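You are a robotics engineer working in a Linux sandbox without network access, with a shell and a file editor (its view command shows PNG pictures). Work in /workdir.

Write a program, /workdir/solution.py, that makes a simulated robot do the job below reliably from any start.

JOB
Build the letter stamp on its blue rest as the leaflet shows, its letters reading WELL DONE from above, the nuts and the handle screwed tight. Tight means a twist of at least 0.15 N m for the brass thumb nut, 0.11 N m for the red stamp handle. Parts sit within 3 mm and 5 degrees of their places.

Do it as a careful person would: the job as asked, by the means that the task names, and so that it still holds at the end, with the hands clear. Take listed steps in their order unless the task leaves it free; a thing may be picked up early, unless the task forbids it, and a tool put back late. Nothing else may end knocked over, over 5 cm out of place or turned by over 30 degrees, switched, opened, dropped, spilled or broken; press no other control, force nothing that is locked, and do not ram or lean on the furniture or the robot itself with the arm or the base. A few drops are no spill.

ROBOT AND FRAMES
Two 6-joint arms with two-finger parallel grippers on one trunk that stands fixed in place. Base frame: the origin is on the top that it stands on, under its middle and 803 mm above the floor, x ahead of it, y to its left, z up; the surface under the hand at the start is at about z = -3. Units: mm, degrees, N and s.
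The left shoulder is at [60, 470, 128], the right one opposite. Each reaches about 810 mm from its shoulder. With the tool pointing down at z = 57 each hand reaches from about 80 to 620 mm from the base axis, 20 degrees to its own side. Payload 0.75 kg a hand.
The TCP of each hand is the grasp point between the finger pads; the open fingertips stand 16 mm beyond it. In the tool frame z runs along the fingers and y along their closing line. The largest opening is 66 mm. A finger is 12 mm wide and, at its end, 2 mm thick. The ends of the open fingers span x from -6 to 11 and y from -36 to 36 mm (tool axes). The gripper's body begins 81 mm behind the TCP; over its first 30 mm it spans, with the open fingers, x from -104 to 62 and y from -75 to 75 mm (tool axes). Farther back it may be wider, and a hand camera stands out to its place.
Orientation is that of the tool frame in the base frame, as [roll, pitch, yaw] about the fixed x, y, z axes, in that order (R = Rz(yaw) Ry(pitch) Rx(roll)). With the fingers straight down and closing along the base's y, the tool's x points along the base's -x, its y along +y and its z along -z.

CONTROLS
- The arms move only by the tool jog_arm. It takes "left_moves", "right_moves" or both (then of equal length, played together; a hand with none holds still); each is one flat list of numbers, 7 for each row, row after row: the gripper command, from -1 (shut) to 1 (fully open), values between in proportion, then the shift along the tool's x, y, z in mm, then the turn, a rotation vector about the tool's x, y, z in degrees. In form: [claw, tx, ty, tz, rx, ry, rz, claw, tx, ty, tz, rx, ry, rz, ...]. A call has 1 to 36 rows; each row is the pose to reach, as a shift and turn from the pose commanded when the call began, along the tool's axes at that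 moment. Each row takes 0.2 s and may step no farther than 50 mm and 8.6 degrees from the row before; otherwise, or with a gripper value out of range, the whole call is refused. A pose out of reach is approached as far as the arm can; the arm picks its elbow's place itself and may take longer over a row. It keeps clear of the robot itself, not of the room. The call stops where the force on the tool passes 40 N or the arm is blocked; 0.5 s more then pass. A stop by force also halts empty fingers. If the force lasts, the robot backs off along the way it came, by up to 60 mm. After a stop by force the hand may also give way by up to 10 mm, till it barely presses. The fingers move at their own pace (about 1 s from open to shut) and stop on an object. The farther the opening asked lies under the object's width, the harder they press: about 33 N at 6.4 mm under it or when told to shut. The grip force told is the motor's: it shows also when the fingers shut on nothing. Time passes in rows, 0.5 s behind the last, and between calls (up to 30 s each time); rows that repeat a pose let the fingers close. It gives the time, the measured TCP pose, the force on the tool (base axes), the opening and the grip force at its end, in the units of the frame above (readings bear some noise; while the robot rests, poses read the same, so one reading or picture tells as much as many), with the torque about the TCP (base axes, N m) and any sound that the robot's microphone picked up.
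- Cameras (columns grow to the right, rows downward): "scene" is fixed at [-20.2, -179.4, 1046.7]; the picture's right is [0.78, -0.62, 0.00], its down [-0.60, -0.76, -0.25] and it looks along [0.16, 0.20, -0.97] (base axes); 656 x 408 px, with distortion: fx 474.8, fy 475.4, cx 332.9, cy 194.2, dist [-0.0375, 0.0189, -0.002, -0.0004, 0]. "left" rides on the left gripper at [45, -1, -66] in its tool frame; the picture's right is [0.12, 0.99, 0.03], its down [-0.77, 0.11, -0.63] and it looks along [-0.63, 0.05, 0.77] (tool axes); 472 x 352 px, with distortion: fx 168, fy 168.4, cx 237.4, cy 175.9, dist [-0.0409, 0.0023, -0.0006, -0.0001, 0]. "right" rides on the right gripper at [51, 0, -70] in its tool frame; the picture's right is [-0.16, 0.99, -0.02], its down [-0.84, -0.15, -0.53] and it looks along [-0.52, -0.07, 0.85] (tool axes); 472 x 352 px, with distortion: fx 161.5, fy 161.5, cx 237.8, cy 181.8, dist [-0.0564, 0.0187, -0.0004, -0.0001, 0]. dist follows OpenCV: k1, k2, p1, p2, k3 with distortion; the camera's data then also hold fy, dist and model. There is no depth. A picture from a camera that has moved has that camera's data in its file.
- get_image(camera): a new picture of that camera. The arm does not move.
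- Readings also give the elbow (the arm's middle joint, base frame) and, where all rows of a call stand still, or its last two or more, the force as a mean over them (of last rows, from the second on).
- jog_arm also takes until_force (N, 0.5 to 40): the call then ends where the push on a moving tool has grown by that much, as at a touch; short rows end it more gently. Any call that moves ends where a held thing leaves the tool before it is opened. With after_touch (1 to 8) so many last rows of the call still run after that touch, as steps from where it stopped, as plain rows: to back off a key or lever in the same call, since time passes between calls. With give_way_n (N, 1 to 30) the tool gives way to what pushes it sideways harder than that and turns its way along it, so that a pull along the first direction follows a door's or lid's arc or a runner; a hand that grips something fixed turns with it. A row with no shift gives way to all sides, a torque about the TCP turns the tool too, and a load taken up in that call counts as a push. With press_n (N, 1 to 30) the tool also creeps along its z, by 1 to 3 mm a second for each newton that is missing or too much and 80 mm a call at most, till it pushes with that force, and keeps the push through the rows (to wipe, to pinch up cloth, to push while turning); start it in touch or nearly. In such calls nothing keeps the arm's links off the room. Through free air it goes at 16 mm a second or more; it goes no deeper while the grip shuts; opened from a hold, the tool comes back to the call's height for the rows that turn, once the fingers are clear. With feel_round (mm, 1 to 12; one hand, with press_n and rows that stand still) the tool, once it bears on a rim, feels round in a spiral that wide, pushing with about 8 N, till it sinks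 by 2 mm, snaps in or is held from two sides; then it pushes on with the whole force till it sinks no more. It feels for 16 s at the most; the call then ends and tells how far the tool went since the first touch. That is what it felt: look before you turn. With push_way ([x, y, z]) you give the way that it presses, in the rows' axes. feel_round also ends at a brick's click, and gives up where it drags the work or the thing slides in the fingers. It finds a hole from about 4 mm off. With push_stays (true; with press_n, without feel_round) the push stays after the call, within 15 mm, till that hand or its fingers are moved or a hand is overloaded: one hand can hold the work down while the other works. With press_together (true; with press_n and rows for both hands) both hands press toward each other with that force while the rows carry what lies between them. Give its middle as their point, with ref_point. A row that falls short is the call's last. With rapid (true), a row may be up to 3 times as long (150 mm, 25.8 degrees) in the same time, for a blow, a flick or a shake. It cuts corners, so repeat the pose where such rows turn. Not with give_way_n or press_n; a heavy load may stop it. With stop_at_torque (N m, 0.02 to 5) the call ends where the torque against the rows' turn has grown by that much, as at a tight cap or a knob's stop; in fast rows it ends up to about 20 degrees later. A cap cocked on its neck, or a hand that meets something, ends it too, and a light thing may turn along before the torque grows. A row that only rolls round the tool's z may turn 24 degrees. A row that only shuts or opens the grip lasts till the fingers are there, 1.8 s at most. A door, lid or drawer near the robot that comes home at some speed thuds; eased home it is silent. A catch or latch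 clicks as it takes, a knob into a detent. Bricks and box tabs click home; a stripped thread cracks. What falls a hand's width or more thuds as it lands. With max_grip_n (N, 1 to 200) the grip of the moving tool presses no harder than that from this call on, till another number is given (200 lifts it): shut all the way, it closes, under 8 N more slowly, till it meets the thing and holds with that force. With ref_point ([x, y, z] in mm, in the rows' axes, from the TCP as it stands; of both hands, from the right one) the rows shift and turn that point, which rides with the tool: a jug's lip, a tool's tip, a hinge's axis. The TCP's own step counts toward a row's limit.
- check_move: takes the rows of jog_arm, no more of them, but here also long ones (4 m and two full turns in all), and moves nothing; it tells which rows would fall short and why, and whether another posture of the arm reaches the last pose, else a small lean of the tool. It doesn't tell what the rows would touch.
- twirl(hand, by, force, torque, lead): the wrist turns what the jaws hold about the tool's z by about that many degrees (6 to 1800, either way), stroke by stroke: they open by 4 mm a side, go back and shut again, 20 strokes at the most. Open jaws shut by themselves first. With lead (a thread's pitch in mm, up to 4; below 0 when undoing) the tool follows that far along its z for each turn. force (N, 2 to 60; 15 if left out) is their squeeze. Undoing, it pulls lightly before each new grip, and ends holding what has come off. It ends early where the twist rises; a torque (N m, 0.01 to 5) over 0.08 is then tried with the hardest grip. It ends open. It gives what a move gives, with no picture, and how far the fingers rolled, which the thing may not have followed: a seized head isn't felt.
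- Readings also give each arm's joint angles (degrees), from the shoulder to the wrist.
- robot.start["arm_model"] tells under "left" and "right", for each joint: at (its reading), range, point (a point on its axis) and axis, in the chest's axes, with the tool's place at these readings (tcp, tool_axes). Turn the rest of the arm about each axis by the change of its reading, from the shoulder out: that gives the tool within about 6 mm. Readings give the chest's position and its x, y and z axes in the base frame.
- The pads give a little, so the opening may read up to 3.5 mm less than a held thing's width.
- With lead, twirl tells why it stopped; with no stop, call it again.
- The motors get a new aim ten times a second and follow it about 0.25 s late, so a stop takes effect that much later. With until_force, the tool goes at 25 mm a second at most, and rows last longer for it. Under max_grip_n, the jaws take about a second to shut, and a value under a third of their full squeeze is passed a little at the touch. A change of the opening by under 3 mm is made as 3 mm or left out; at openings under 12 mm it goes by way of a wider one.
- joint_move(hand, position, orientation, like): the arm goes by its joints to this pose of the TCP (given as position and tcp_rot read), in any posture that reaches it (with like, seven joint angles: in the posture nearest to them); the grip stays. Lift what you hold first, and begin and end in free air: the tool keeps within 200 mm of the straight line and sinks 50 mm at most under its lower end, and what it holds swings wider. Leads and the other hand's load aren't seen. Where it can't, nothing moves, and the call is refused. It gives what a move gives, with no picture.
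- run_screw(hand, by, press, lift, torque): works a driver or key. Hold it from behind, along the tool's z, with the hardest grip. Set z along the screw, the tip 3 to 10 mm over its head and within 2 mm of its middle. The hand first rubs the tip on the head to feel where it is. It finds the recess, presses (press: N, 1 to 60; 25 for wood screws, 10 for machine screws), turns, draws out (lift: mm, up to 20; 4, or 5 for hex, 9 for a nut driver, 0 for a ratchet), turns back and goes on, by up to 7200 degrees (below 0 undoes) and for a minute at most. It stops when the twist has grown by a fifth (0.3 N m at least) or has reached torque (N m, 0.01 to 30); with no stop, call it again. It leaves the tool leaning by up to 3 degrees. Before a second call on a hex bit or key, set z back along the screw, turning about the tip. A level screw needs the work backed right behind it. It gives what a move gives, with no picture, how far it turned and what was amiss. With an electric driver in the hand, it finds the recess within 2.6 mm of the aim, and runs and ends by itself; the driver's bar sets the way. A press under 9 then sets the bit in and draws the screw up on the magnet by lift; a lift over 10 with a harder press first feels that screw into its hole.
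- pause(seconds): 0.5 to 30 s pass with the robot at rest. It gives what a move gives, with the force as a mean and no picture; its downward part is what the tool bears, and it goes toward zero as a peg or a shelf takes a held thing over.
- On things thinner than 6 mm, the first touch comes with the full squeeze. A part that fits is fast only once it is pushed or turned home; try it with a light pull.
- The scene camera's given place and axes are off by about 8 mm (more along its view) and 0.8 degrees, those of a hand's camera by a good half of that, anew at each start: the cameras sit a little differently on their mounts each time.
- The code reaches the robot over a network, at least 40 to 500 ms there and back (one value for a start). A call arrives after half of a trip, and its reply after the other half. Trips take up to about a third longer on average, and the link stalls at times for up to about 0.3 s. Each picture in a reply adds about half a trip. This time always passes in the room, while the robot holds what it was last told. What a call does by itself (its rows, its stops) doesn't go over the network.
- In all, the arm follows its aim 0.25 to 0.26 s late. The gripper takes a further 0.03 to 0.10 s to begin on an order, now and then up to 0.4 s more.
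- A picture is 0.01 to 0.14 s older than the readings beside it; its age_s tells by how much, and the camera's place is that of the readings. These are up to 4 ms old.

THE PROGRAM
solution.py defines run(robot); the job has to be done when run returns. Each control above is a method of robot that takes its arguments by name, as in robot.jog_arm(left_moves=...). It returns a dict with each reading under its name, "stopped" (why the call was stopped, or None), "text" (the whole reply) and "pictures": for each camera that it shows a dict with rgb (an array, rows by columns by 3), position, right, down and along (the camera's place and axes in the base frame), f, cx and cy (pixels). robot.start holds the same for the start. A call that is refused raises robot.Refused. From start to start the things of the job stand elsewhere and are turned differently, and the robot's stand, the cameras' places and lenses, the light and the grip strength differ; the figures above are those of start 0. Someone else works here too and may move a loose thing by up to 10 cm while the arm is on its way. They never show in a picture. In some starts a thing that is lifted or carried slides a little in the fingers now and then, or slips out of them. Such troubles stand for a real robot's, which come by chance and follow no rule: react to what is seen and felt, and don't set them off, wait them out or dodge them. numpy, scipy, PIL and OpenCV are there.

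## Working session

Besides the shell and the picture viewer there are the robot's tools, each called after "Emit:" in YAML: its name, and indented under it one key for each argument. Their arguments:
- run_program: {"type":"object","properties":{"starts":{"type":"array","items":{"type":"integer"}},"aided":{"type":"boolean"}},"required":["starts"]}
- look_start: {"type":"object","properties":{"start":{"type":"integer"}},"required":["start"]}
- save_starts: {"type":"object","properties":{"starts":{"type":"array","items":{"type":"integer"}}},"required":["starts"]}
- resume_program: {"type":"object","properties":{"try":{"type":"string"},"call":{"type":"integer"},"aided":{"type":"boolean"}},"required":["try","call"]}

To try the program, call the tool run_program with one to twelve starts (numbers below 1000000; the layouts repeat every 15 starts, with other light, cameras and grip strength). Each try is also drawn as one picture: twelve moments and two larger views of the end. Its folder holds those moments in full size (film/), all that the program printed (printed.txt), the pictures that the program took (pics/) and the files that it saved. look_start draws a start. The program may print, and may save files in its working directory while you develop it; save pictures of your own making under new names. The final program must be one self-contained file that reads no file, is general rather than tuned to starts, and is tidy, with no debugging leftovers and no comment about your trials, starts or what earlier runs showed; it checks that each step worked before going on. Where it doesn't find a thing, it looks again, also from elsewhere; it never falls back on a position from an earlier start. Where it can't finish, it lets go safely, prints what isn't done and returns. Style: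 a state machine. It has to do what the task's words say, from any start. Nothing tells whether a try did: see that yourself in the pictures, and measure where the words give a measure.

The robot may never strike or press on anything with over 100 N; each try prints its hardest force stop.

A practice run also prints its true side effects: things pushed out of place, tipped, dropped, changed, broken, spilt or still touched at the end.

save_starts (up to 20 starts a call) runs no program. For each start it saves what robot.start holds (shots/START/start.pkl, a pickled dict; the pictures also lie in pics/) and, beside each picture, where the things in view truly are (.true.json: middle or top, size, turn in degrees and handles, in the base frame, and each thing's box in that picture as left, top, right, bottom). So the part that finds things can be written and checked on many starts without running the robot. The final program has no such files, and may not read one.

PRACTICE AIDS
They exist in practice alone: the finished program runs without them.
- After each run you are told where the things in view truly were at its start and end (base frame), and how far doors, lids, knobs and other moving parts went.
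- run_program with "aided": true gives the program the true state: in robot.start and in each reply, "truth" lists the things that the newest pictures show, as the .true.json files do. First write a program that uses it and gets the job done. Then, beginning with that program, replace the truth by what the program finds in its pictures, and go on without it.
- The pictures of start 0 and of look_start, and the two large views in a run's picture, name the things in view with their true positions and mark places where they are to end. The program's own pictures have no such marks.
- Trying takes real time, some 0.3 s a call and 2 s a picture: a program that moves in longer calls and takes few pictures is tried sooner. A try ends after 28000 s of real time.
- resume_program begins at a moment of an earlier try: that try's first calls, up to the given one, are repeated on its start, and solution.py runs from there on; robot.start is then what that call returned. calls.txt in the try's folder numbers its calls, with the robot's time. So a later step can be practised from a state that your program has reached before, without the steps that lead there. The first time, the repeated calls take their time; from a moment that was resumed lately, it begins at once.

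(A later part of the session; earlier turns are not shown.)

View /workdir/v/m0.png

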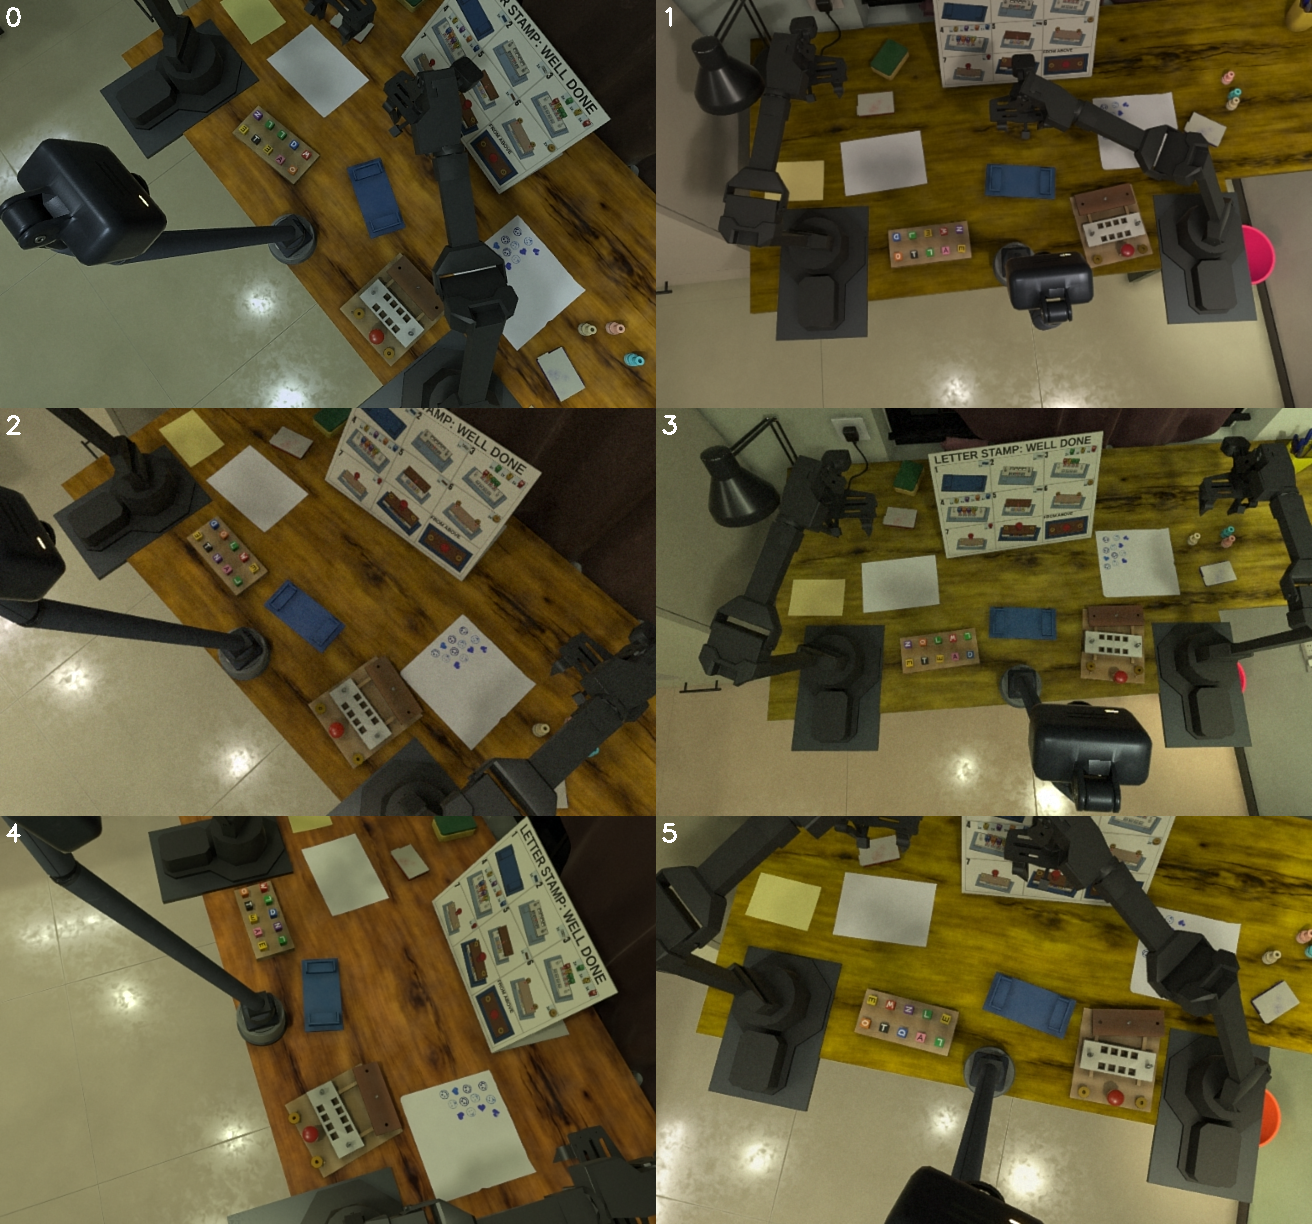

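View /workdir/v/m1.png

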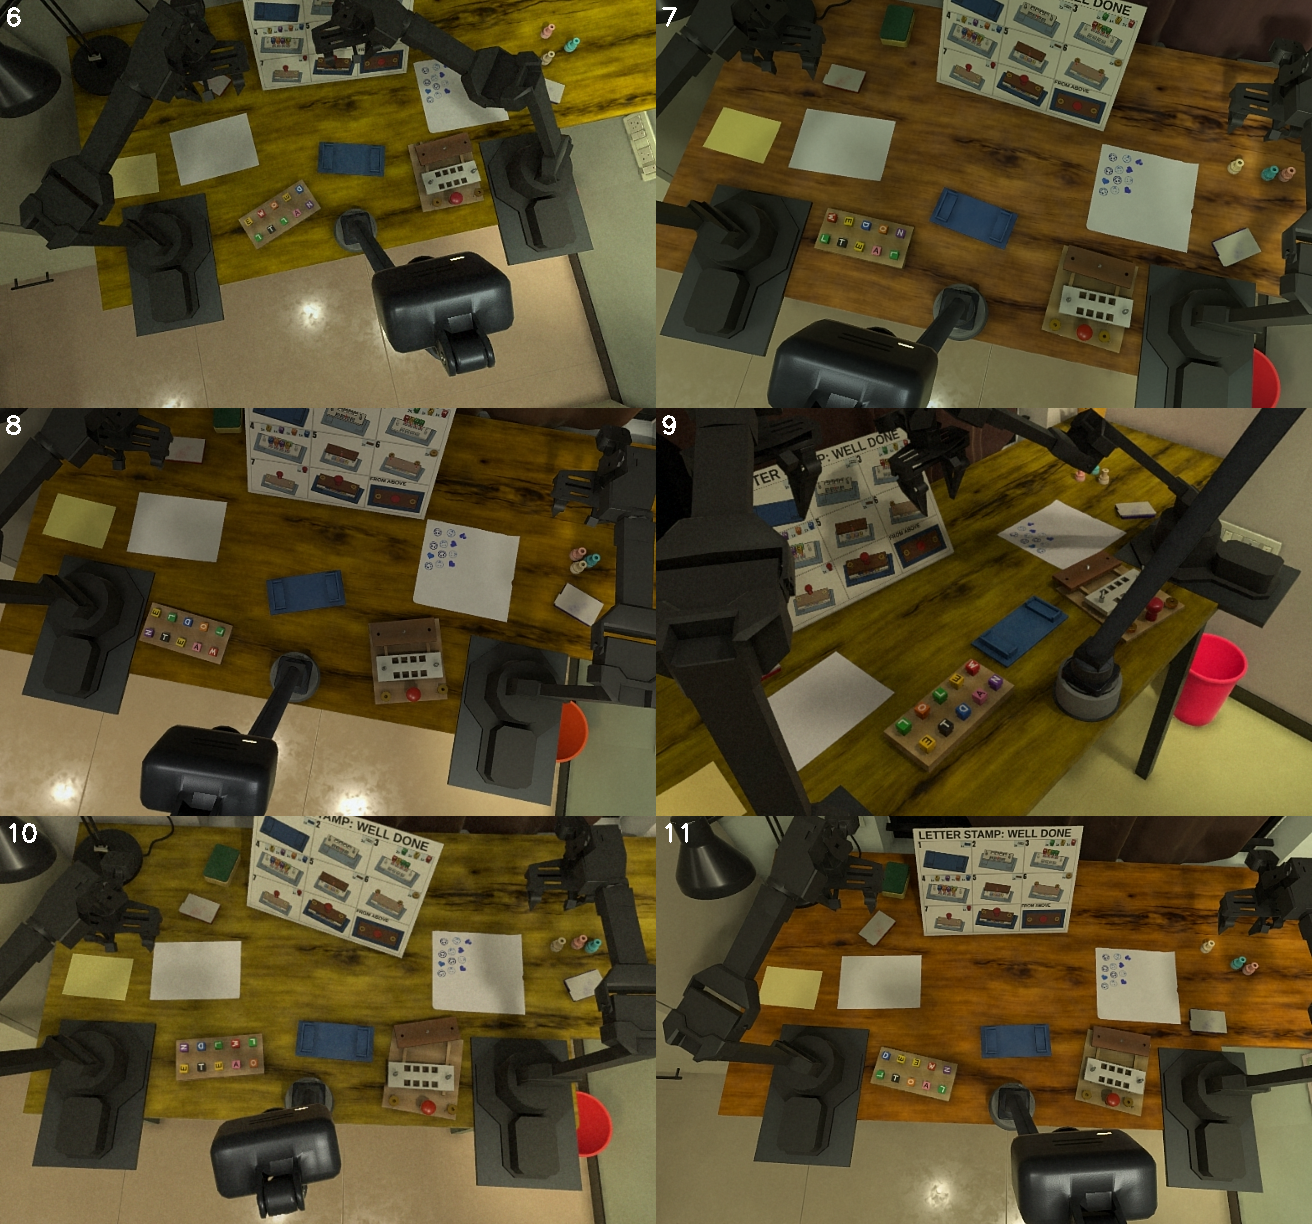

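View /workdir/v/m2.png

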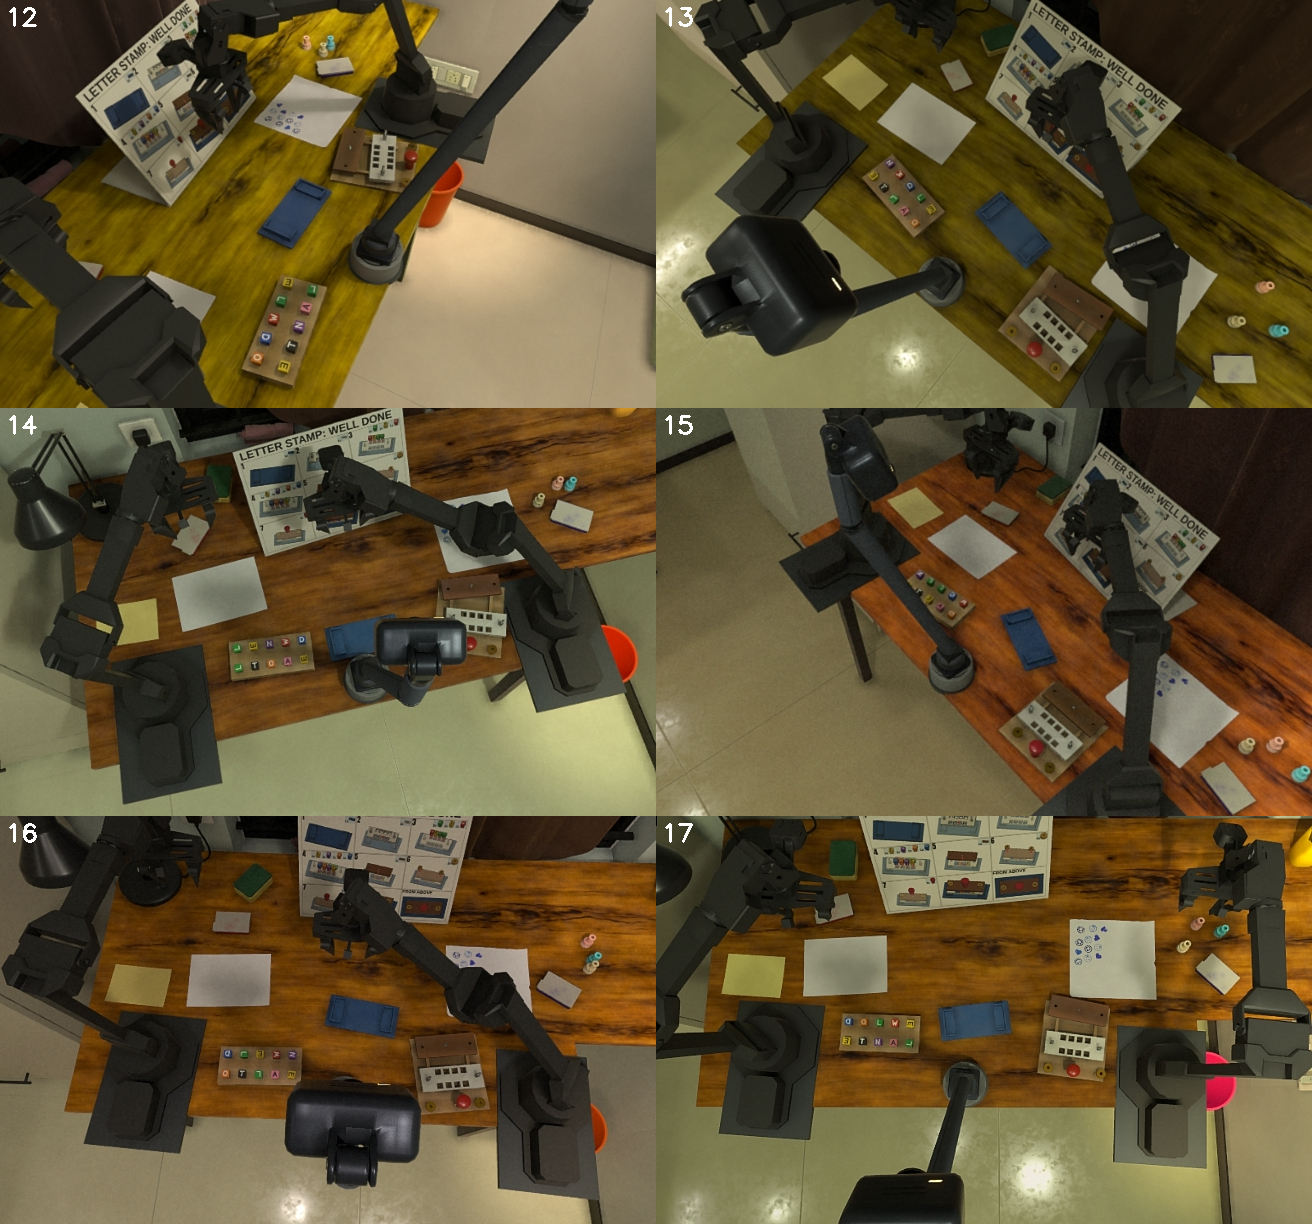

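```bash
cd /workdir; mkdir -p dev; cat > dev/base0.py <<'E'
import numpy as np, pickle, cv2, time
from scipy.spatial.transform import Rotation as Rot
def RPY(r): return Rot.from_euler('xyz',r,degrees=True).as_matrix()
def RV(v): return Rot.from_rotvec(np.array(v,float),degrees=True).as_matrix()
def rv(R): return Rot.from_matrix(R).as_rotvec(degrees=True)
DOWN=np.diag([-1.,1,-1])
def down(yaw=0): return RV([0,0,yaw])@DOWN
LOG=[]
class Rig:
    def __init__(s,robot):
        s.r=robot; s.last=robot.start
        s.cmd={h:(np.array(s.last[h+'_position'],float),RPY(s.last[h+'_tcp_rot'])) for h in('left','right')}
        s.grip={'left':1.,'right':1.}
        LOG.append(('start',{},robot.start))
    def call(s,name,**k):
        r=getattr(s.r,name)(**k); LOG.append((name,k,r))
        if 'left_position' in r: s.last=r
        return r
    def pose(s,h): return np.array(s.last[h+'_position'],float),RPY(s.last[h+'_tcp_rot'])
    def move(s,h,p,R=None,grip=None,step=30,turn=7,hold=0,**k):
        if grip is not None: s.grip[h]=grip
        p=np.array(p,float)
        p0,R0=s.cmd[h]
        if R is None: R=R0
        d=R0.T@(p-p0); w=rv(R0.T@R)
        n=max(1,int(np.ceil(max(np.linalg.norm(d)/step,np.linalg.norm(w)/turn))))
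        n=min(n,36-hold)
        rows=[]
        for i in list(range(1,n+1))+[n]*hold: rows+=[s.grip[h],*(d*i/n),*(w*i/n)]
        r=s.call('jog_arm',**{h+'_moves':[float(x) for x in rows]},**k)
        s.cmd[h]=(p,R)
        q,Q=s.pose(h)
        print(h,'to',p.round(1),'err',(q-p).round(1),rv(Q@R.T).round(1),'F',r[h+'_ft_force'],'stop',r['stopped'],'t',r['clock'],'J',r[h+'_joint angles'])
        if r['stopped']: s.cmd[h]=(q,Q)
        return r
    def pic(s,c):
        return s.call('get_image',camera=c)
    def save(s,n='log.pkl'): pickle.dump(LOG,open(n,'wb'))
E
cat dev/base0.py > solution.py; cat >> solution.py <<'E'
def run(robot):
    g=Rig(robot)
    try:
        yaw=-6
        Rz=RV([0,0,yaw])
        r=g.move('right',[290,-18,240]); print(r['text']); print(r.keys(), r['pictures'].keys())
        r=g.pic('right'); print(r['text']); print(r.keys())
        print(r.get('truth'))
        g.move('left',[250,330,250])
        n=Rz@np.array([-np.cos(np.radians(30)),0,np.sin(np.radians(30))])
        up=Rz@np.array([np.sin(np.radians(30)),0,np.cos(np.radians(30))])
        side=Rz@np.array([0,1.,0])
        bottom=np.array([549,-12,0])-Rz@np.array([93,0,0])
        R=Rz@RV([0,-45,0])@DOWN
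        for u in (250,165,85):
            for sd in ((125,0,-125) if u!=165 else (-125,0,125)):
                g.move('right',bottom+up*u+side*sd+n*50,R,hold=1)
                g.pic('right')
        g.move('right',[300,-150,150],down(0))
        g.move('right',[230,-40,90],down(0),hold=1); g.pic('right')
        g.move('right',[206,-20,90],down(70),hold=1); g.pic('right')
        g.move('right',[170,-250,110],down(0),hold=1); g.pic('right')
        g.move('right',[100,-250,100],down(0),hold=1); g.pic('right')
        g.move('right',[40,-260,100],down(0),hold=1); g.pic('right')
        g.move('right',[72,-240,100],down(90),hold=1); g.pic('right')
        g.move('right',[60,-250,100],down(175),hold=1); g.pic('right')
        g.move('right',[140,-250,90],down(175),hold=1); g.pic('right')
        g.move('right',[220,-250,70],down(175),hold=1); g.pic('right')
        g.move('left',[130,200,100],down(0),hold=1); g.pic('left')
        g.move('left',[130,200,65],down(0),hold=1); g.pic('left')
        g.move('left',[100,170,65],down(-80),hold=1); g.pic('left')
        g.pic('scene')
    finally:
        g.save()
E
```

```text
(no output)
```

Emit:
run_program:
  starts: [0]
  aided: true

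```text
start 0: the program ran to its end; ended at 51 s after 47 calls; force stops 0; side effects: none; picture: runs/003_start0/film.png
truly, at the start (base frame, mm): blue stamp rest middle [206.0, -38.0, 8.0], turned -110.0 degrees; white letter frame middle [72.0, -256.0, 33.0], turned 94.0 degrees; red letter block middle [139.0, 132.0, 18.0], turned 102.0 degrees; yellow letter block middle [78.0, 195.0, 18.0], turned 102.0 degrees; green letter block middle [124.0, 205.0, 18.0], turned 102.0 degrees; green letter block middle [116.0, 242.0, 18.0], turned 108.0 degrees; blue letter block middle [131.0, 168.0, 18.0], turned -75.0 degrees; orange letter block middle [93.0, 122.0, 18.0], turned 18.0 degrees; purple letter block middle [108.0, 279.0, 18.0], turned -168.0 degrees; yellow letter block middle [62.0, 269.0, 18.0], turned 102.0 degrees; brown back plate middle [150.0, -249.0, 22.0], turned 94.0 degrees; brass thumb nut middle [17.0, -215.0, 11.0], turned -69.0 degrees; brass thumb nut middle [17.0, -316.0, 11.0], turned 168.0 degrees; red stamp handle middle [16.0, -272.0, 26.0], turned 123.0 degrees; letter stamp leaflet middle [549.0, -12.0, 126.0], turned -96.0 degrees; blank white sheet middle [296.0, 299.0, -2.0], its own corners [[213.0, 397.0, 0.0], [231.0, 188.0, 1.0], [379.0, 200.0, -2.0], [361.0, 410.0, -2.0]], 100% lying open
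truly, at the end (base frame, mm): blue stamp rest middle [206.0, -38.0, 8.0], turned -110.0 degrees; white letter frame middle [72.0, -256.0, 33.0], turned 94.0 degrees; red letter block middle [139.0, 132.0, 18.0], turned 102.0 degrees; yellow letter block middle [78.0, 195.0, 18.0], turned 102.0 degrees; green letter block middle [124.0, 205.0, 18.0], turned 102.0 degrees; green letter block middle [116.0, 242.0, 18.0], turned 108.0 degrees; blue letter block middle [131.0, 168.0, 18.0], turned -75.0 degrees; orange letter block middle [93.0, 122.0, 18.0], turned 18.0 degrees; yellow letter block middle [62.0, 269.0, 18.0], turned 102.0 degrees; brown back plate middle [150.0, -249.0, 22.0], turned 94.0 degrees; brass thumb nut middle [17.0, -215.0, 11.0], turned -69.0 degrees; brass thumb nut middle [17.0, -316.0, 11.0], turned 168.0 degrees; red stamp handle middle [16.0, -272.0, 26.0], turned 123.0 degrees; pink letter block middle [86.0, 159.0, 18.0], turned -78.0 degrees; letter board middle [101.0, 200.0, 6.0], turned -78.0 degrees; black letter block middle [70.0, 232.0, 18.0], turned -78.0 degrees
3.8 J [71.4, 25.8, 0.0, 55.7, -2.3, 98.5, 70.9]
right to [468.8 122.1  98.6] err [-323.4 -134.1   85.3] [ 0.5 42.9  5.2] F [1.5, 6.9, 1.2] stop None t 15.4 J [80.5, 22.7, 0.0, 67.0, -2.4, 91.7, 80.2]
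right to [455.7  -2.2  98.6] err [-311.9 -132.5   94. ] [ 1.1 42.8  5.3] F [0.4, 4.1, 1.9] stop None t 17.4 J [77.4, -1.8, 0.0, 99.0, -2.4, 83.5, 77.5]
right to [ 442.6 -126.5   98.6] err [-297.5 -135.    97.7] [ 2.  42.6  5.7] F [0.8, 3.4, 0.7] stop None t 19.4 J [69.9, -25.6, 0.0, 121.0, -2.3, 83.9, 70.0]
right to [ 300. -150.  150.] err [-222.  -152.2  176.5] [ 1.6 42.1  5.5] F [-1.8, -1.3, -1.7] stop None t 21.7 J [48.1, -24.2, 0.0, 104.9, 36.9, 124.6, 56.9]
right to [230. -40.  90.] err [-251.8 -161.   246.3] [ 1.3 42.1  5.4] F [0.6, -3.2, -2.4] stop None t 23.5 J [79.1, -14.8, 0.0, 95.0, 42.9, 105.3, 83.2]
right to [206. -20.  90.] err [-246.8 -162.7  263.1] [ 1.2 42.2  4.7] F [-0.4, -3.0, -1.9] stop None t 26.7 J [83.4, -11.5, 0.0, 88.5, 43.5, 104.5, 19.2]
right to [ 170. -250.  110.] err [-209.3 -135.8  268.2] [ 5.4 42.  13.3] F [-0.4, 1.6, 2.9] stop None t 29.6 J [67.2, -45.5, 0.0, 106.5, 49.9, 125.6, 81.1]
right to [ 100. -250.  100.] err [-194.4 -155.   313.8] [ 4.9 41.7 13. ] F [0.7, -1.7, -2.0] stop None t 31.2 J [107.9, -45.2, 0.0, 98.1, 41.6, 106.7, 114.0]
right to [  40. -260.  100.] err [-175.4 -167.7  350.4] [ 5.  41.2 13.1] F [1.9, -0.4, -3.5] stop None t 32.9 J [146.3, -39.5, 0.0, 87.0, 21.6, 95.8, 142.0]
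right to [  72. -240.  100.] err [-190.  -160.7  336.4] [ 5.1 41.8 13. ] F [-1.5, -0.8, 1.0] stop None t 36.5 J [122.7, -40.6, 0.0, 91.2, 34.9, 101.0, 34.7]
right to [  60. -250.  100.] err [-184.6 -163.   337.9] [ 4.4 41.4 12.7] F [0.3, 0.2, -2.2] stop None t 40.1 J [132.0, -40.8, 0.0, 90.7, 30.1, 98.5, -43.1]
right to [ 140. -250.   90.] err [-213.4 -144.4  292.7] [ 5.4 41.9 13.2] F [-1.9, 1.8, 1.8] stop None t 41.7 J [89.6, -47.6, 0.0, 106.1, 46.6, 112.8, -77.0]
right to [ 220. -250.   70.] err [-250.7 -127.3  246.7] [ 5.7 42.  13.5] F [0.6, 0.3, 0.5] stop None t 43.4 J [64.4, -48.3, 0.0, 120.3, 44.6, 119.8, -105.8]
left to [130. 200. 100.] err [ 0.4 -1.4  3.4] [-0.4 -0.6 -0.2] F [0.3, 0.7, 2.2] stop None t 46.0 J [75.8, -9.6, 0.0, 125.4, -0.5, 63.7, 75.8]
left to [130. 200.  65.] err [ 0.4 -2.5  4.4] [-0.4 -0.6 -0.2] F [-0.4, -0.4, 2.2] stop None t 47.5 J [75.8, -6.0, 0.0, 129.0, -0.5, 56.5, 75.9]
left to [100. 170.  65.] err [2.1 2.6 0. ] [-0.1 -0.4  0.3] F [-0.1, 3.1, 0.3] stop None t 50.9 J [82.2, -1.9, 0.0, 125.4, -0.5, 56.4, 2.8]
```

```bash
cd /workdir; ls runs/003_start0 runs/003_start0/pics; head -c 7000 runs/003_start0/printed.txt; head -5 runs/003_start0/calls.txt
```

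```text
runs/003_start0:
calls.txt
film
film.png
log.pkl
pics
printed.txt
solution.py

runs/003_start0/pics:
000_left.json
000_left.png
000_right.json
000_right.png
000_scene.json
000_scene.png
002_right.json
002_right.png
005_right.json
005_right.png
008_right.json
008_right.png
010_right.json
010_right.png
012_right.json
012_right.png
015_right.json
015_right.png
017_right.json
017_right.png
019_right.json
019_right.png
022_right.json
022_right.png
024_right.json
024_right.png
028_right.json
028_right.png
030_right.json
030_right.png
033_right.json
033_right.png
035_right.json
035_right.png
037_right.json
037_right.png
040_right.json
040_right.png
042_right.json
042_right.png
045_right.json
045_right.png
047_right.json
047_right.png
049_left.json
049_left.png
052_left.json
052_left.png
054_left.json
054_left.png
055_scene.json
055_scene.png
right to [290. -18. 240.] err [-1.1 -0.5  2.9] [ 0.6 -0.2 -0. ] F [-3.9, -6.9, -3.7] stop None t 1.3 J [63.1, 37.6, 0.0, 30.3, 0.1, 112.7, 62.8]
clock: 1.3
left_position: [284.6, 210.5, 306.0]
left_tcp_rot: [179.3, -0.4, 179.9]
left_ft_force: [-0.2, -1.3, 1.2]
left_moment: [-0.01, 0.04, -0.01]
left_width: 66.0
left_grasp_force: 0.2
left_joint angles: [49.1, -0.7, 0.0, 75.8, -0.1, 105.7, 49.0]
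left_elbow: [97.0, 428.2, 429.1]
right_position: [288.9, -18.5, 242.9]
right_tcp_rot: [-179.6, -0.3, -179.8]
right_ft_force: [-3.9, -6.9, -3.7]
right_moment: [0.08, -0.1, -0.04]
right_width: 66.0
right_grasp_force: 0.0
right_joint angles: [63.1, 37.6, 0.0, 30.3, 0.1, 112.7, 62.8]
right_elbow: [164.1, -265.0, 329.0]
right joints allow a turn about the tool's z of: [110.0, -230.0]
chest position: [0.0, 0.2, 128.1]
chest axes: [[1.0, 0.0, 0.0], [0.0, 1.0, 0.0], [0.0, 0.0, 1.0]]
dict_keys(['stopped', 'text', 'clock', 'left_position', 'left_tcp_rot', 'left_ft_force', 'left_moment', 'left_width', 'left_grasp_force', 'left_joint angles', 'left_elbow', 'right_position', 'right_tcp_rot', 'right_ft_force', 'right_moment', 'right_width', 'right_grasp_force', 'right_joint angles', 'right_elbow', "right joints allow a turn about the tool's z of", 'chest position', 'chest axes', 'truth', 'pictures']) dict_keys([])
taken
dict_keys(['stopped', 'text', 'taken', 'truth', 'pictures'])
[{'name': 'blue stamp rest', 'centre': [206.0, -38.0, 8.0], 'size': [173.0, 83.0, 21.0], 'yaw': -110.0, 'tilt': 0, 'foot_top_z': [-3.0, 18.0]}, {'name': 'white letter frame', 'centre': [72.0, -256.0, 33.0], 'size': [141.0, 54.0, 37.0], 'yaw': 94.0, 'tilt': 0, 'foot_top_z': [14.0, 51.0]}, {'name': 'red letter block', 'centre': [139.0, 132.0, 18.0], 'size': [17.0, 17.0, 24.0], 'yaw': 102.0, 'tilt': 0, 'foot_top_z': [6.0, 30.0]}, {'name': 'yellow letter block', 'centre': [78.0, 195.0, 18.0], 'size': [17.0, 17.0, 24.0], 'yaw': 102.0, 'tilt': 0, 'foot_top_z': [6.0, 30.0]}, {'name': 'green letter block', 'centre': [124.0, 205.0, 18.0], 'size': [17.0, 17.0, 24.0], 'yaw': 102.0, 'tilt': 0, 'foot_top_z': [6.0, 30.0]}, {'name': 'green letter block', 'centre': [116.0, 242.0, 18.0], 'size': [17.0, 17.0, 24.0], 'yaw': 108.0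, 'tilt': 0, 'foot_top_z': [6.0, 30.0]}, {'name': 'blue letter block', 'centre': [131.0, 168.0, 18.0], 'size': [17.0, 17.0, 24.0], 'yaw': -75.0, 'tilt': 0, 'foot_top_z': [6.0, 30.0]}, {'name': 'orange letter block', 'centre': [93.0, 122.0, 18.0], 'size': [17.0, 17.0, 24.0], 'yaw': 18.0, 'tilt': 0, 'foot_top_z': [6.0, 30.0]}, {'name': 'purple letter block', 'centre': [108.0, 279.0, 18.0], 'size': [17.0, 17.0, 24.0], 'yaw': -168.0, 'tilt': 0, 'foot_top_z': [6.0, 30.0]}, {'name': 'yellow letter block', 'centre': [62.0, 269.0, 18.0], 'size': [17.0, 17.0, 24.0], 'yaw': 102.0, 'tilt': 0, 'foot_top_z': [6.0, 30.0]}, {'name': 'brown back plate', 'centre': [150.0, -249.0, 22.0], 'size': [141.0, 53.0, 16.0], 'yaw': 94.0, 'tilt': 0, 'foot_top_z': [14.0, 30.0]}, {'name': 'brass thumb nut', 'centre': [17.0, -215.0, 11.0], 'size': [23.0, 21.0, 12.0], 'yaw': -69.0, 'tilt': 0, 'foot_top_z': [5.0, 17.0]}, {'name': 'brass thumb nut', 'centre': [17.0, -316.0, 11.0], 'size': [23.0, 21.0, 12.0], 'yaw': 168.0, 'tilt': 0, 'foot_top_z': [5.0, 17.0]}, {'name': 'red stamp handle', 'centre': [16.0, -272.0, 26.0], 'size': [31.0, 31.0, 41.0], 'yaw': 123.0, 'tilt': 0, 'foot_top_z': [5.0, 46.0]}, {'name': 'letter stamp leaflet', 'centre': [549.0, -12.0, 126.0], 'size': [408.0, 187.0, 258.0], 'yaw': -96.0, 'tilt': 0, 'foot_top_z': [-3.0, 255.0]}, {'name': 'blank white sheet', 'centre': [296.0, 299.0, -2.0], 'corners': [[379.0, 200.0, -2.0], [361.0, 410.0, -2.0], [213.0, 397.0, 0.0], [231.0, 188.0, 1.0]], 'top_z': 1.0, 'own_corners': [[213.0, 397.0, 0.0], [231.0, 188.0, 1.0], [379.0, 200.0, -2.0], [361.0, 410.0, -2.0]], 'lies_open': 1.0}]
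left to [250. 330. 250.] err [ 0.4 -0.8  1.5] [0. 0. 0.] F [2.6, -1.8, 1.5] stop None t 3.1 J [36.6, -22.4, 0.0, 108.0, -0.1, 95.3, 36.5]
right to [550.8 113.5 241.5] err [-248.1 -125.2    1. ] [ 1.6 43.2  5.3] F [-0.7, -1.1, 0.4] stop None t 4.0 J [62.8, 46.1, 0.0, 14.0, -2.2, 119.6, 61.8]
right to [537.8 -10.8 241.5] err [-233.7 -125.9   -4.6] [ 1.1 43.3  5.2] F [3.3, 5.7, 2.1] stop None t 6.1 J [54.8, 10.7, 0.0, 74.5, -2.1, 94.8, 54.6]
right to [ 524.7 -135.1  241.5] err [-2.215e+02 -1.269e+02 -1.000e-01] [ 1.5 43.3  5.4] F [2.9, 3.3, 1.3] stop None t 8.1 J [41.6, -8.0, 0.0, 96.5, -1.6, 90.8, 41.5]
right to [ 482.4 -130.7  167.9] err [-261.1 -132.5   50.7] [ 1.7 43.1  5.4] F [2.7, 3.1, 2.1] stop None t 9.7 J [53.4, -18.7, 0.0, 111.2, -1.8, 86.9, 53.6]
right to [495.5  -6.4 167.9] err [-275.2 -135.    49.8] [ 1.7 42.9  5.6] F [-1.5, -2.5, -3.0] stop None t 11.8 J [65.2, 0.9, 0.0, 91.0, -2.1, 87.7, 65.2]
right to [508.6 117.9 167.9] err [-287.5 -134.6   49.5] [ 1.5 42.8  5.5] F [-1.1, -6.0, -3.3] stop None t 13.8 J [71.4, 25.8, 0.0, 55.7, -2.3, 98.5, 70.9]
right to [468.8 122.1  98.6] err [-323.4 -134.1   85.3] [ 0.5 42.9  5.2] F [1.5, 6.9, 1.2] stop None t 15.4 J [80.5, 22.7, 0.0, 67.0, -2.4, 91.7, 80.2]
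right to [455.7  -2.2  98.6] err [-311.9 -132.5   94. ] [ 1.1 42.8  5.3] F [0.4, 4.1, 1.9] stop None t 17.4 J [77.4, -1.8, 0.0, 99.0, -2.4, 83.5, 77.5]
right to [ 442.6 -126.5   98.6] err [-297.5 -135.    97.7] [ 2.  42.6  5.7] F [0.8, 3.4, 0.7] stop None t 19.4 J [69.9, -25.6, 0.0, 121.0, -2.3, 83.9, 70.0]
right to [ 300. -150.  150.] err [-222.  -152.2  176.5] [ 1.6 42.1  5.5] F [-1.8, -1.3, -1.7] stop None t 21.7 J [48.1, -24.2, 0.0, 104.9, 36.9, 124.6, 56.9]
right to [230. -40.  90.] err [-251.8 -161.   246.3] [ 1.3 42.1  5.4] F [0.6, -3.2, -2.4] stop None t 23.5 J [79.1, -14.8, 0.0, 95.0, 42.9, 105.3, 83.2]
right to [206. -20.  90.] err [-246.8 -162.7  263.1] [ 1.2 42.2  4.7] F [-0.4, -3.0, -1.9] stop None t 26.7 J [83.4, -11.5, 0.0, 88.5, 43.5, 104.5, 19.2]
right to [ 170. -250.  110.] err [-209.3 -135.8  268.2] [ 5.4 42.  13.3] F [-0.4, 1.6, 2.9] stop None t 29.6 J [67.2, -45.5, 0.0, 106.5, 49.9, 125.6, 81.1]
right to [ 100. -250.  100.] err [-194.4 -155.   313.8] [ 4.9 41.7 13. ] F [0.7, -1.7, -2.0] stop None t 31.2 J [107.9, -45.2, 0.0, 98.1, 41.6, 106.7, 114.0]
right to [  40. -260.  100.] err [-175.4 -167.7  350.4] [ 5.  41.2 13.1] F [1.9, -0.4, -3.5] stop None t 32.9 J [146.3, -39.5, 0.0, 87.0, 21.6, 95.8, 142.0]
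right to [  72. -240.  100.] err [-190.  -160.7  336.4] [ 5.1 41.8 13. ] F [-1.5, -0.8, 1.0] stop None t 36.5 J [122.7, -40.6, 0.0, 91.2, 34.9, 101.0, 34.7]
right to [  60. -250.  100.] err [-184.6 -163.   337.9] [ 4.4 41.4 12.7] F [0.3, 0.2, -2.2] stop None t 40.1 J [132.0, -40.8, 0.0, 90.7, 30.1, 98.5, -43.1]
right to [ 140. -250.   90.] err [-213.4 -144.4  292.7] [ 5.4 41.9 13.2] F [-1.9, 1.8, 1.8] stop None t 41.7 J [89.6, -47.6, 0.0, 106.1, 46.6, 112.8, -77.0]
right to [ 220. -250.   70.] err [-250.7 -127.3  246.7] [ 5.7 42.  13.5] F [0.6, 0.3, 0.5] stop None t 43.4 J [64.4, -48.3, 0.0, 120.3, 44.6, 119.8, -105.8]
left to [130. 200. 100.] err [ 0.4 -1.4  3.4] [-0.4 -0.6 -0.2] F [0.31 1.3 s jog_arm
2 1.4 s get_image
3 3.1 s jog_arm
4 4.0 s jog_arm
5 4.1 s get_image
```

View /workdir/runs/003_start0/film.png

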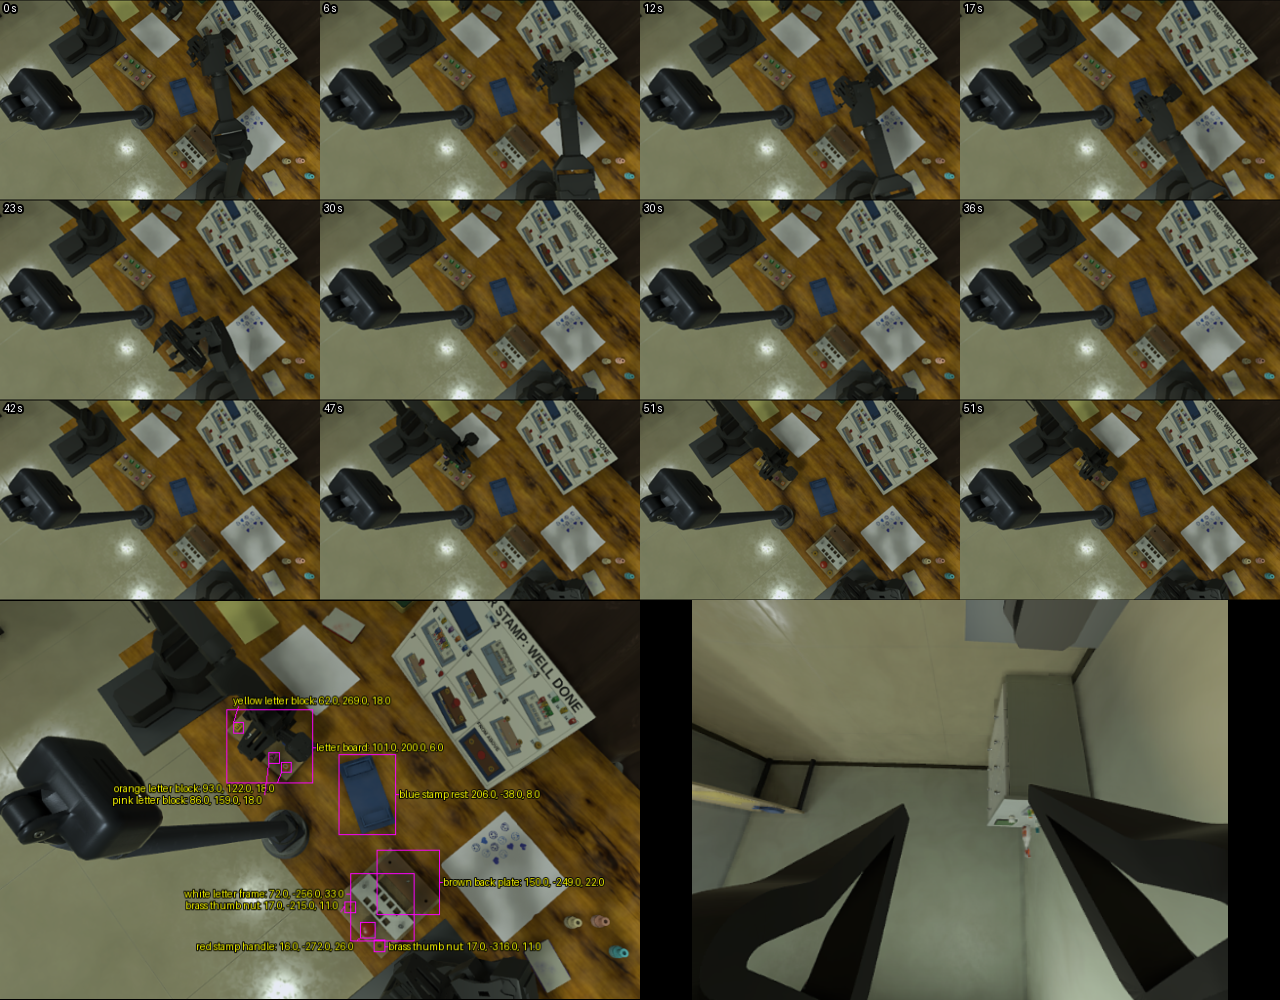

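```bash
cd /workdir; python3 - <<'E'
import pickle
L=pickle.load(open('runs/003_start0/log.pkl','rb'))
print(L[4][2]['text']); print(L[4][2].keys())
for i in (0,1,2,3,5,9):
    d=pickle.load(open(f'shots/{i}/start.pkl','rb'))
    print(d['arm_model']['right']['range'],d['arm_model']['right']['point'][:2],d['arm_model']['left']['point'][:2], d['chest position'])
E
```

```text
clock: 4.0
left_position: [250.0, 329.4, 251.0]
left_tcp_rot: [179.4, -0.6, 179.9]
left_ft_force: [3.1, -1.1, 2.1]
left_moment: [0.09, 0.14, 0.02]
left_width: 66.0
left_grasp_force: 0.1
left_joint angles: [36.6, -22.5, 0.0, 108.1, -0.1, 95.3, 36.4]
left_elbow: [12.0, 505.9, 428.0]
right_position: [302.7, -11.7, 242.5]
right_tcp_rot: [-179.3, 1.8, 179.9]
right_ft_force: [-0.7, -1.1, 0.4]
right_moment: [0.01, 0.01, 0.02]
right_width: 66.0
right_grasp_force: 0.1
right_joint angles: [62.8, 46.1, 0.0, 14.0, -2.2, 119.6, 61.8]
right_elbow: [178.0, -241.0, 293.0]
right hand out of reach, approached as far as the arm can: row 1 (row 1: the arm is stretched; short by 15.0 mm and 2.0 degrees)
right joints allow a turn about the tool's z of: [110.0, -230.0]
chest position: [0.0, 0.2, 128.1]
chest axes: [[1.0, 0.0, 0.0], [0.0, 1.0, 0.0], [0.0, 0.0, 1.0]]
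dict_keys(['stopped', 'text', 'clock', 'left_position', 'left_tcp_rot', 'left_ft_force', 'left_moment', 'left_width', 'left_grasp_force', 'left_joint angles', 'left_elbow', 'right_position', 'right_tcp_rot', 'right_ft_force', 'right_moment', 'right_width', 'right_grasp_force', 'right_joint angles', 'right_elbow', 'right hand out of reach, approached as far as the arm can', "right joints allow a turn about the tool's z of", 'chest position', 'chest axes', 'truth', 'pictures'])
[[-175.0, 175.0], [-104.0, 70.0], [0.0, 0.0], [2.0, 178.0], [-175.0, 175.0], [-105.0, 126.0], [-175.0, 175.0]] [[60.0, -470.0, -48.0], [60.0, -470.0, 0.0]] [[60.0, 470.0, -48.0], [60.0, 470.0, 0.0]] [0.0, 0.2, 128.1]
[[-175.0, 175.0], [-104.0, 70.0], [0.0, 0.0], [2.0, 178.0], [-175.0, 175.0], [-105.0, 126.0], [-175.0, 175.0]] [[60.0, -470.0, -48.0], [60.0, -470.0, 0.0]] [[60.0, 470.0, -48.0], [60.0, 470.0, 0.0]] [-0.0, 0.1, 127.9]
[[-175.0, 175.0], [-104.0, 70.0], [0.0, 0.0], [2.0, 178.0], [-175.0, 175.0], [-105.0, 126.0], [-175.0, 175.0]] [[60.0, -470.0, -48.0], [60.0, -470.0, 0.0]] [[60.0, 470.0, -48.0], [60.0, 470.0, 0.0]] [0.2, 0.2, 127.9]
[[-175.0, 175.0], [-104.0, 70.0], [0.0, 0.0], [2.0, 178.0], [-175.0, 175.0], [-105.0, 126.0], [-175.0, 175.0]] [[60.0, -470.0, -48.0], [60.0, -470.0, 0.0]] [[60.0, 470.0, -48.0], [60.0, 470.0, 0.0]] [0.0, -0.1, 128.0]
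[[-175.0, 175.0], [-104.0, 70.0], [0.0, 0.0], [2.0, 178.0], [-175.0, 175.0], [-105.0, 126.0], [-175.0, 175.0]] [[60.0, -470.0, -48.0], [60.0, -470.0, 0.0]] [[60.0, 470.0, -48.0], [60.0, 470.0, 0.0]] [0.1, 0.0, 128.1]
[[-175.0, 175.0], [-104.0, 70.0], [0.0, 0.0], [2.0, 178.0], [-175.0, 175.0], [-105.0, 126.0], [-175.0, 175.0]] [[60.0, -470.0, -48.0], [60.0, -470.0, 0.0]] [[60.0, 470.0, -48.0], [60.0, 470.0, 0.0]] [-0.0, -0.1, 128.0]
```

```bash
cd /workdir; cat > dev/mont.py <<'E'
import sys,cv2,numpy as np
# usage: mont.py out cols scale files...
out,cols,sc=sys.argv[1],int(sys.argv[2]),float(sys.argv[3])
ims=[]
for f in sys.argv[4:]:
    im=cv2.imread(f)
    if sc<0: im=im[::-1,::-1]
    im=cv2.resize(im,None,fx=abs(sc),fy=abs(sc),interpolation=cv2.INTER_CUBIC)
    cv2.putText(im,f.split('/')[-1][:-4],(4,14),0,0.5,(255,255,255),1); ims.append(im)
H=max(i.shape[0] for i in ims);W=max(i.shape[1] for i in ims)
ims=[cv2.copyMakeBorder(i,0,H-i.shape[0],0,W-i.shape[1],cv2.BORDER_CONSTANT) for i in ims]
while len(ims)%cols: ims.append(np.zeros_like(ims[0]))
cv2.imwrite(out,np.vstack([np.hstack(ims[i:i+cols]) for i in range(0,len(ims),cols)]))
E
python3 dev/mont.py v/a.png 2 2 runs/003_start0/pics/052_left.png runs/003_start0/pics/054_left.png
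```

```text
(no output)
```

View /workdir/v/a.png

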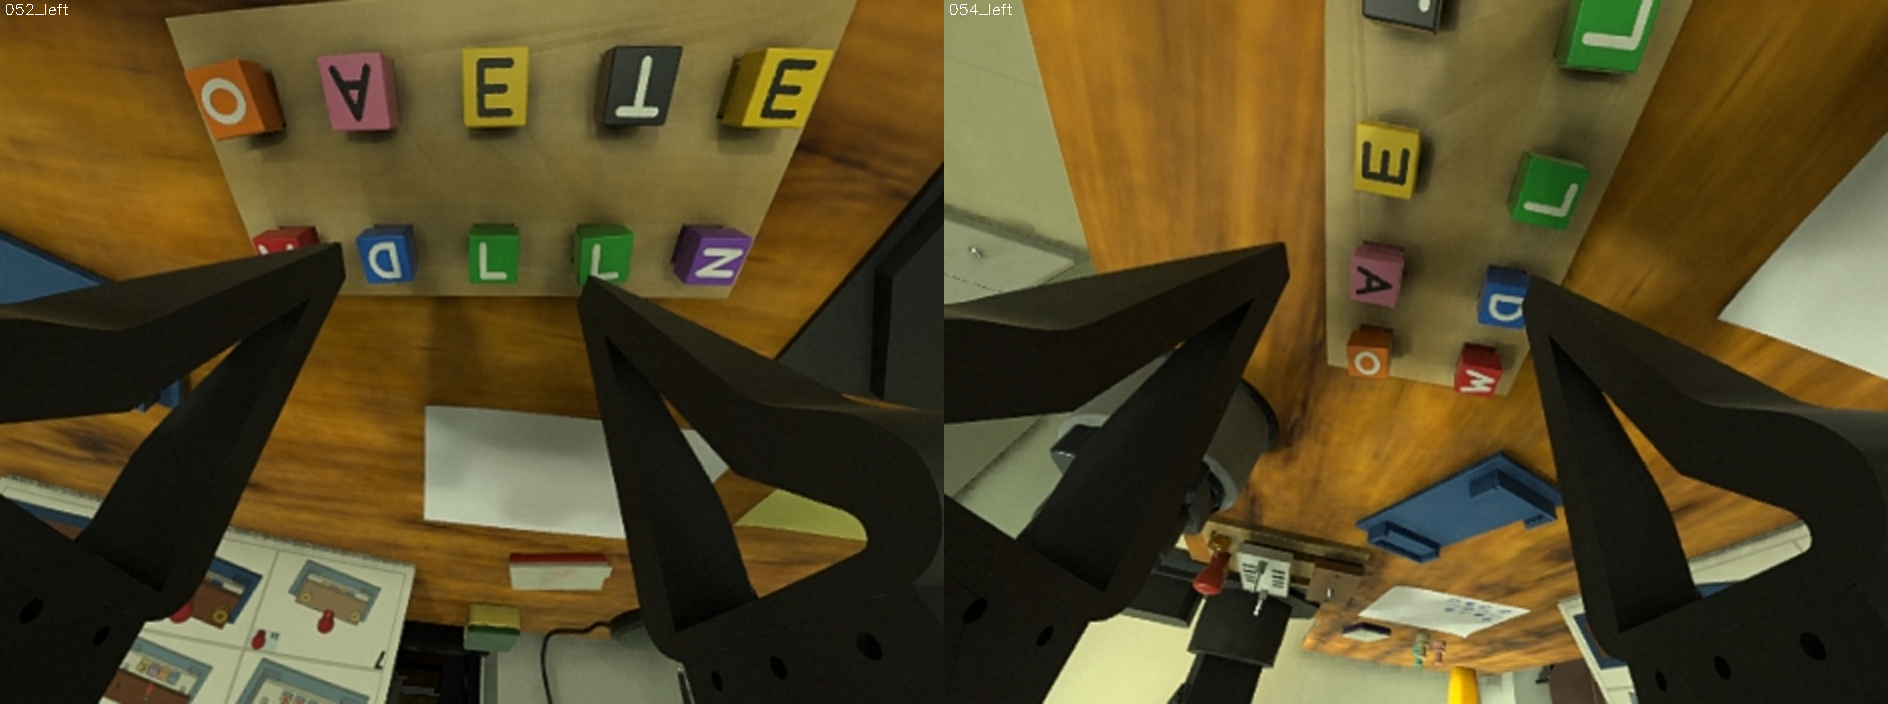

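```bash
cd /workdir; cat > dev/kin0.py <<'E'
class Kin:
    def __init__(s,m,chest):
        s.idx=[0,1,3,4,5,6]
        s.at=np.array(m['at'])[s.idx]; s.rng=np.array(m['range'])[s.idx]
        s.pt=np.array(m['point'])[s.idx]+chest; ax=np.array(m['axis'])[s.idx]; s.ax=ax/np.linalg.norm(ax,axis=1)[:,None]
        s.tcp=np.array(m['tcp'])+chest; s.R=Rot.from_matrix(np.array(m['tool_axes']).T).as_matrix()
    def fk(s,q,jac=False):
        R=np.eye(3); t=np.zeros(3); P=[];A=[]
        for a,p,d in zip(s.ax,s.pt,q-s.at):
            P.append(R@p+t);A.append(R@a)
            r=cv2.Rodrigues(a*np.radians(d))[0]; t=t+R@(p-r@p); R=R@r
        p=R@s.tcp+t
        if jac:
            A=np.array(A);P=np.array(P)
            return p,R@s.R,np.vstack([np.cross(A,p-P).T*np.pi/180,A.T]),P
        return p,R@s.R
    def ik(s,p,R,q):
        q=np.array(q,float)
        for i in range(60):
            a,B,J,_=s.fk(q,True); e=np.r_[p-a,rv(R@B.T)*4]; J=J.copy();J[3:]*=4
            if np.linalg.norm(e)<0.05: return q
            d=np.linalg.solve(J.T@J+0.01*np.eye(6),J.T@e); d*=min(1,20/abs(d).max())
            q=np.clip(q+d,s.rng[:,0],s.rng[:,1])
        return None
E
cat dev/base0.py dev/kin0.py > dev/t.py; cat >> dev/t.py <<'E'
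L=pickle.load(open('runs/003_start0/log.pkl','rb'))
st=L[0][2]
np.set_printoptions(suppress=True,precision=2)
for h in('left','right'):
    K=Kin(st['arm_model'][h],np.array([0,0,128.]))
    print(np.linalg.norm(np.diff(np.vstack([K.pt,K.tcp]),axis=0),axis=1))
    for n,k,r in L[::5]:
        if h+'_position' in r:
            p,R=K.fk(np.array(r[h+'_joint angles'])[K.idx]); print(p-r[h+'_position'],rv(R@RPY(r[h+'_tcp_rot']).T))
    sg=1 if h=='left' else -1
    for z in (30,60,100,150):
      for x in (100,160,220):
        for y in range(0,-200,-5):
            q=K.ik(np.array([x,sg*y,z]),down(-sg*60),K.at)
            if q is None or q[2]<14: print(h,'z',z,'x',x,'limit y',sg*y); break
E
python3 dev/t.py
```

```text
[ 48.   305.86 200.05  99.97 104.71  95.01]
[0.21 0.28 0.16] [-0.06  0.04  0.03]
[-0.09  0.02  0.29] [ 0.01  0.01 -0.04]
[-0.09  0.02  0.29] [ 0.01  0.01 -0.04]
[-0.09  0.02  0.29] [ 0.01  0.01 -0.04]
[-0.09  0.02  0.29] [ 0.01  0.01 -0.04]
[ 0.05  0.21 -0.48] [ 0.03 -0.01  0.07]
left z 30 x 100 limit y -130
left z 30 x 160 limit y -120
left z 30 x 220 limit y -110
left z 60 x 100 limit y -120
left z 60 x 160 limit y -115
left z 60 x 220 limit y -100
left z 100 x 100 limit y -110
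left z 100 x 160 limit y -105
left z 100 x 220 limit y -90
left z 150 x 100 limit y -95
left z 150 x 160 limit y -85
left z 150 x 220 limit y -75
[ 48.   305.91 199.96 100.06 104.82  94.92]
[ 0.25 -0.17  0.3 ] [ 0.07  0.03 -0.02]
[-0.03 -0.22  0.02] [ 0.02  0.04 -0.05]
[-0.2   0.19  0.26] [ 0.08 -0.04 -0.01]
[ 0.08 -0.17  0.38] [ 0.12 -0.01  0.01]
[-0.05  0.08 -0.33] [-0.07 -0.08 -0.05]
[0.26 0.2  0.06] [ 0.06 -0.05 -0.06]
right z 30 x 100 limit y 130
right z 30 x 160 limit y 120
right z 30 x 220 limit y 110
right z 60 x 100 limit y 120
right z 60 x 160 limit y 115
right z 60 x 220 limit y 100
right z 100 x 100 limit y 110
right z 100 x 160 limit y 105
right z 100 x 220 limit y 90
right z 150 x 100 limit y 95
right z 150 x 160 limit y 85
right z 150 x 220 limit y 75
```

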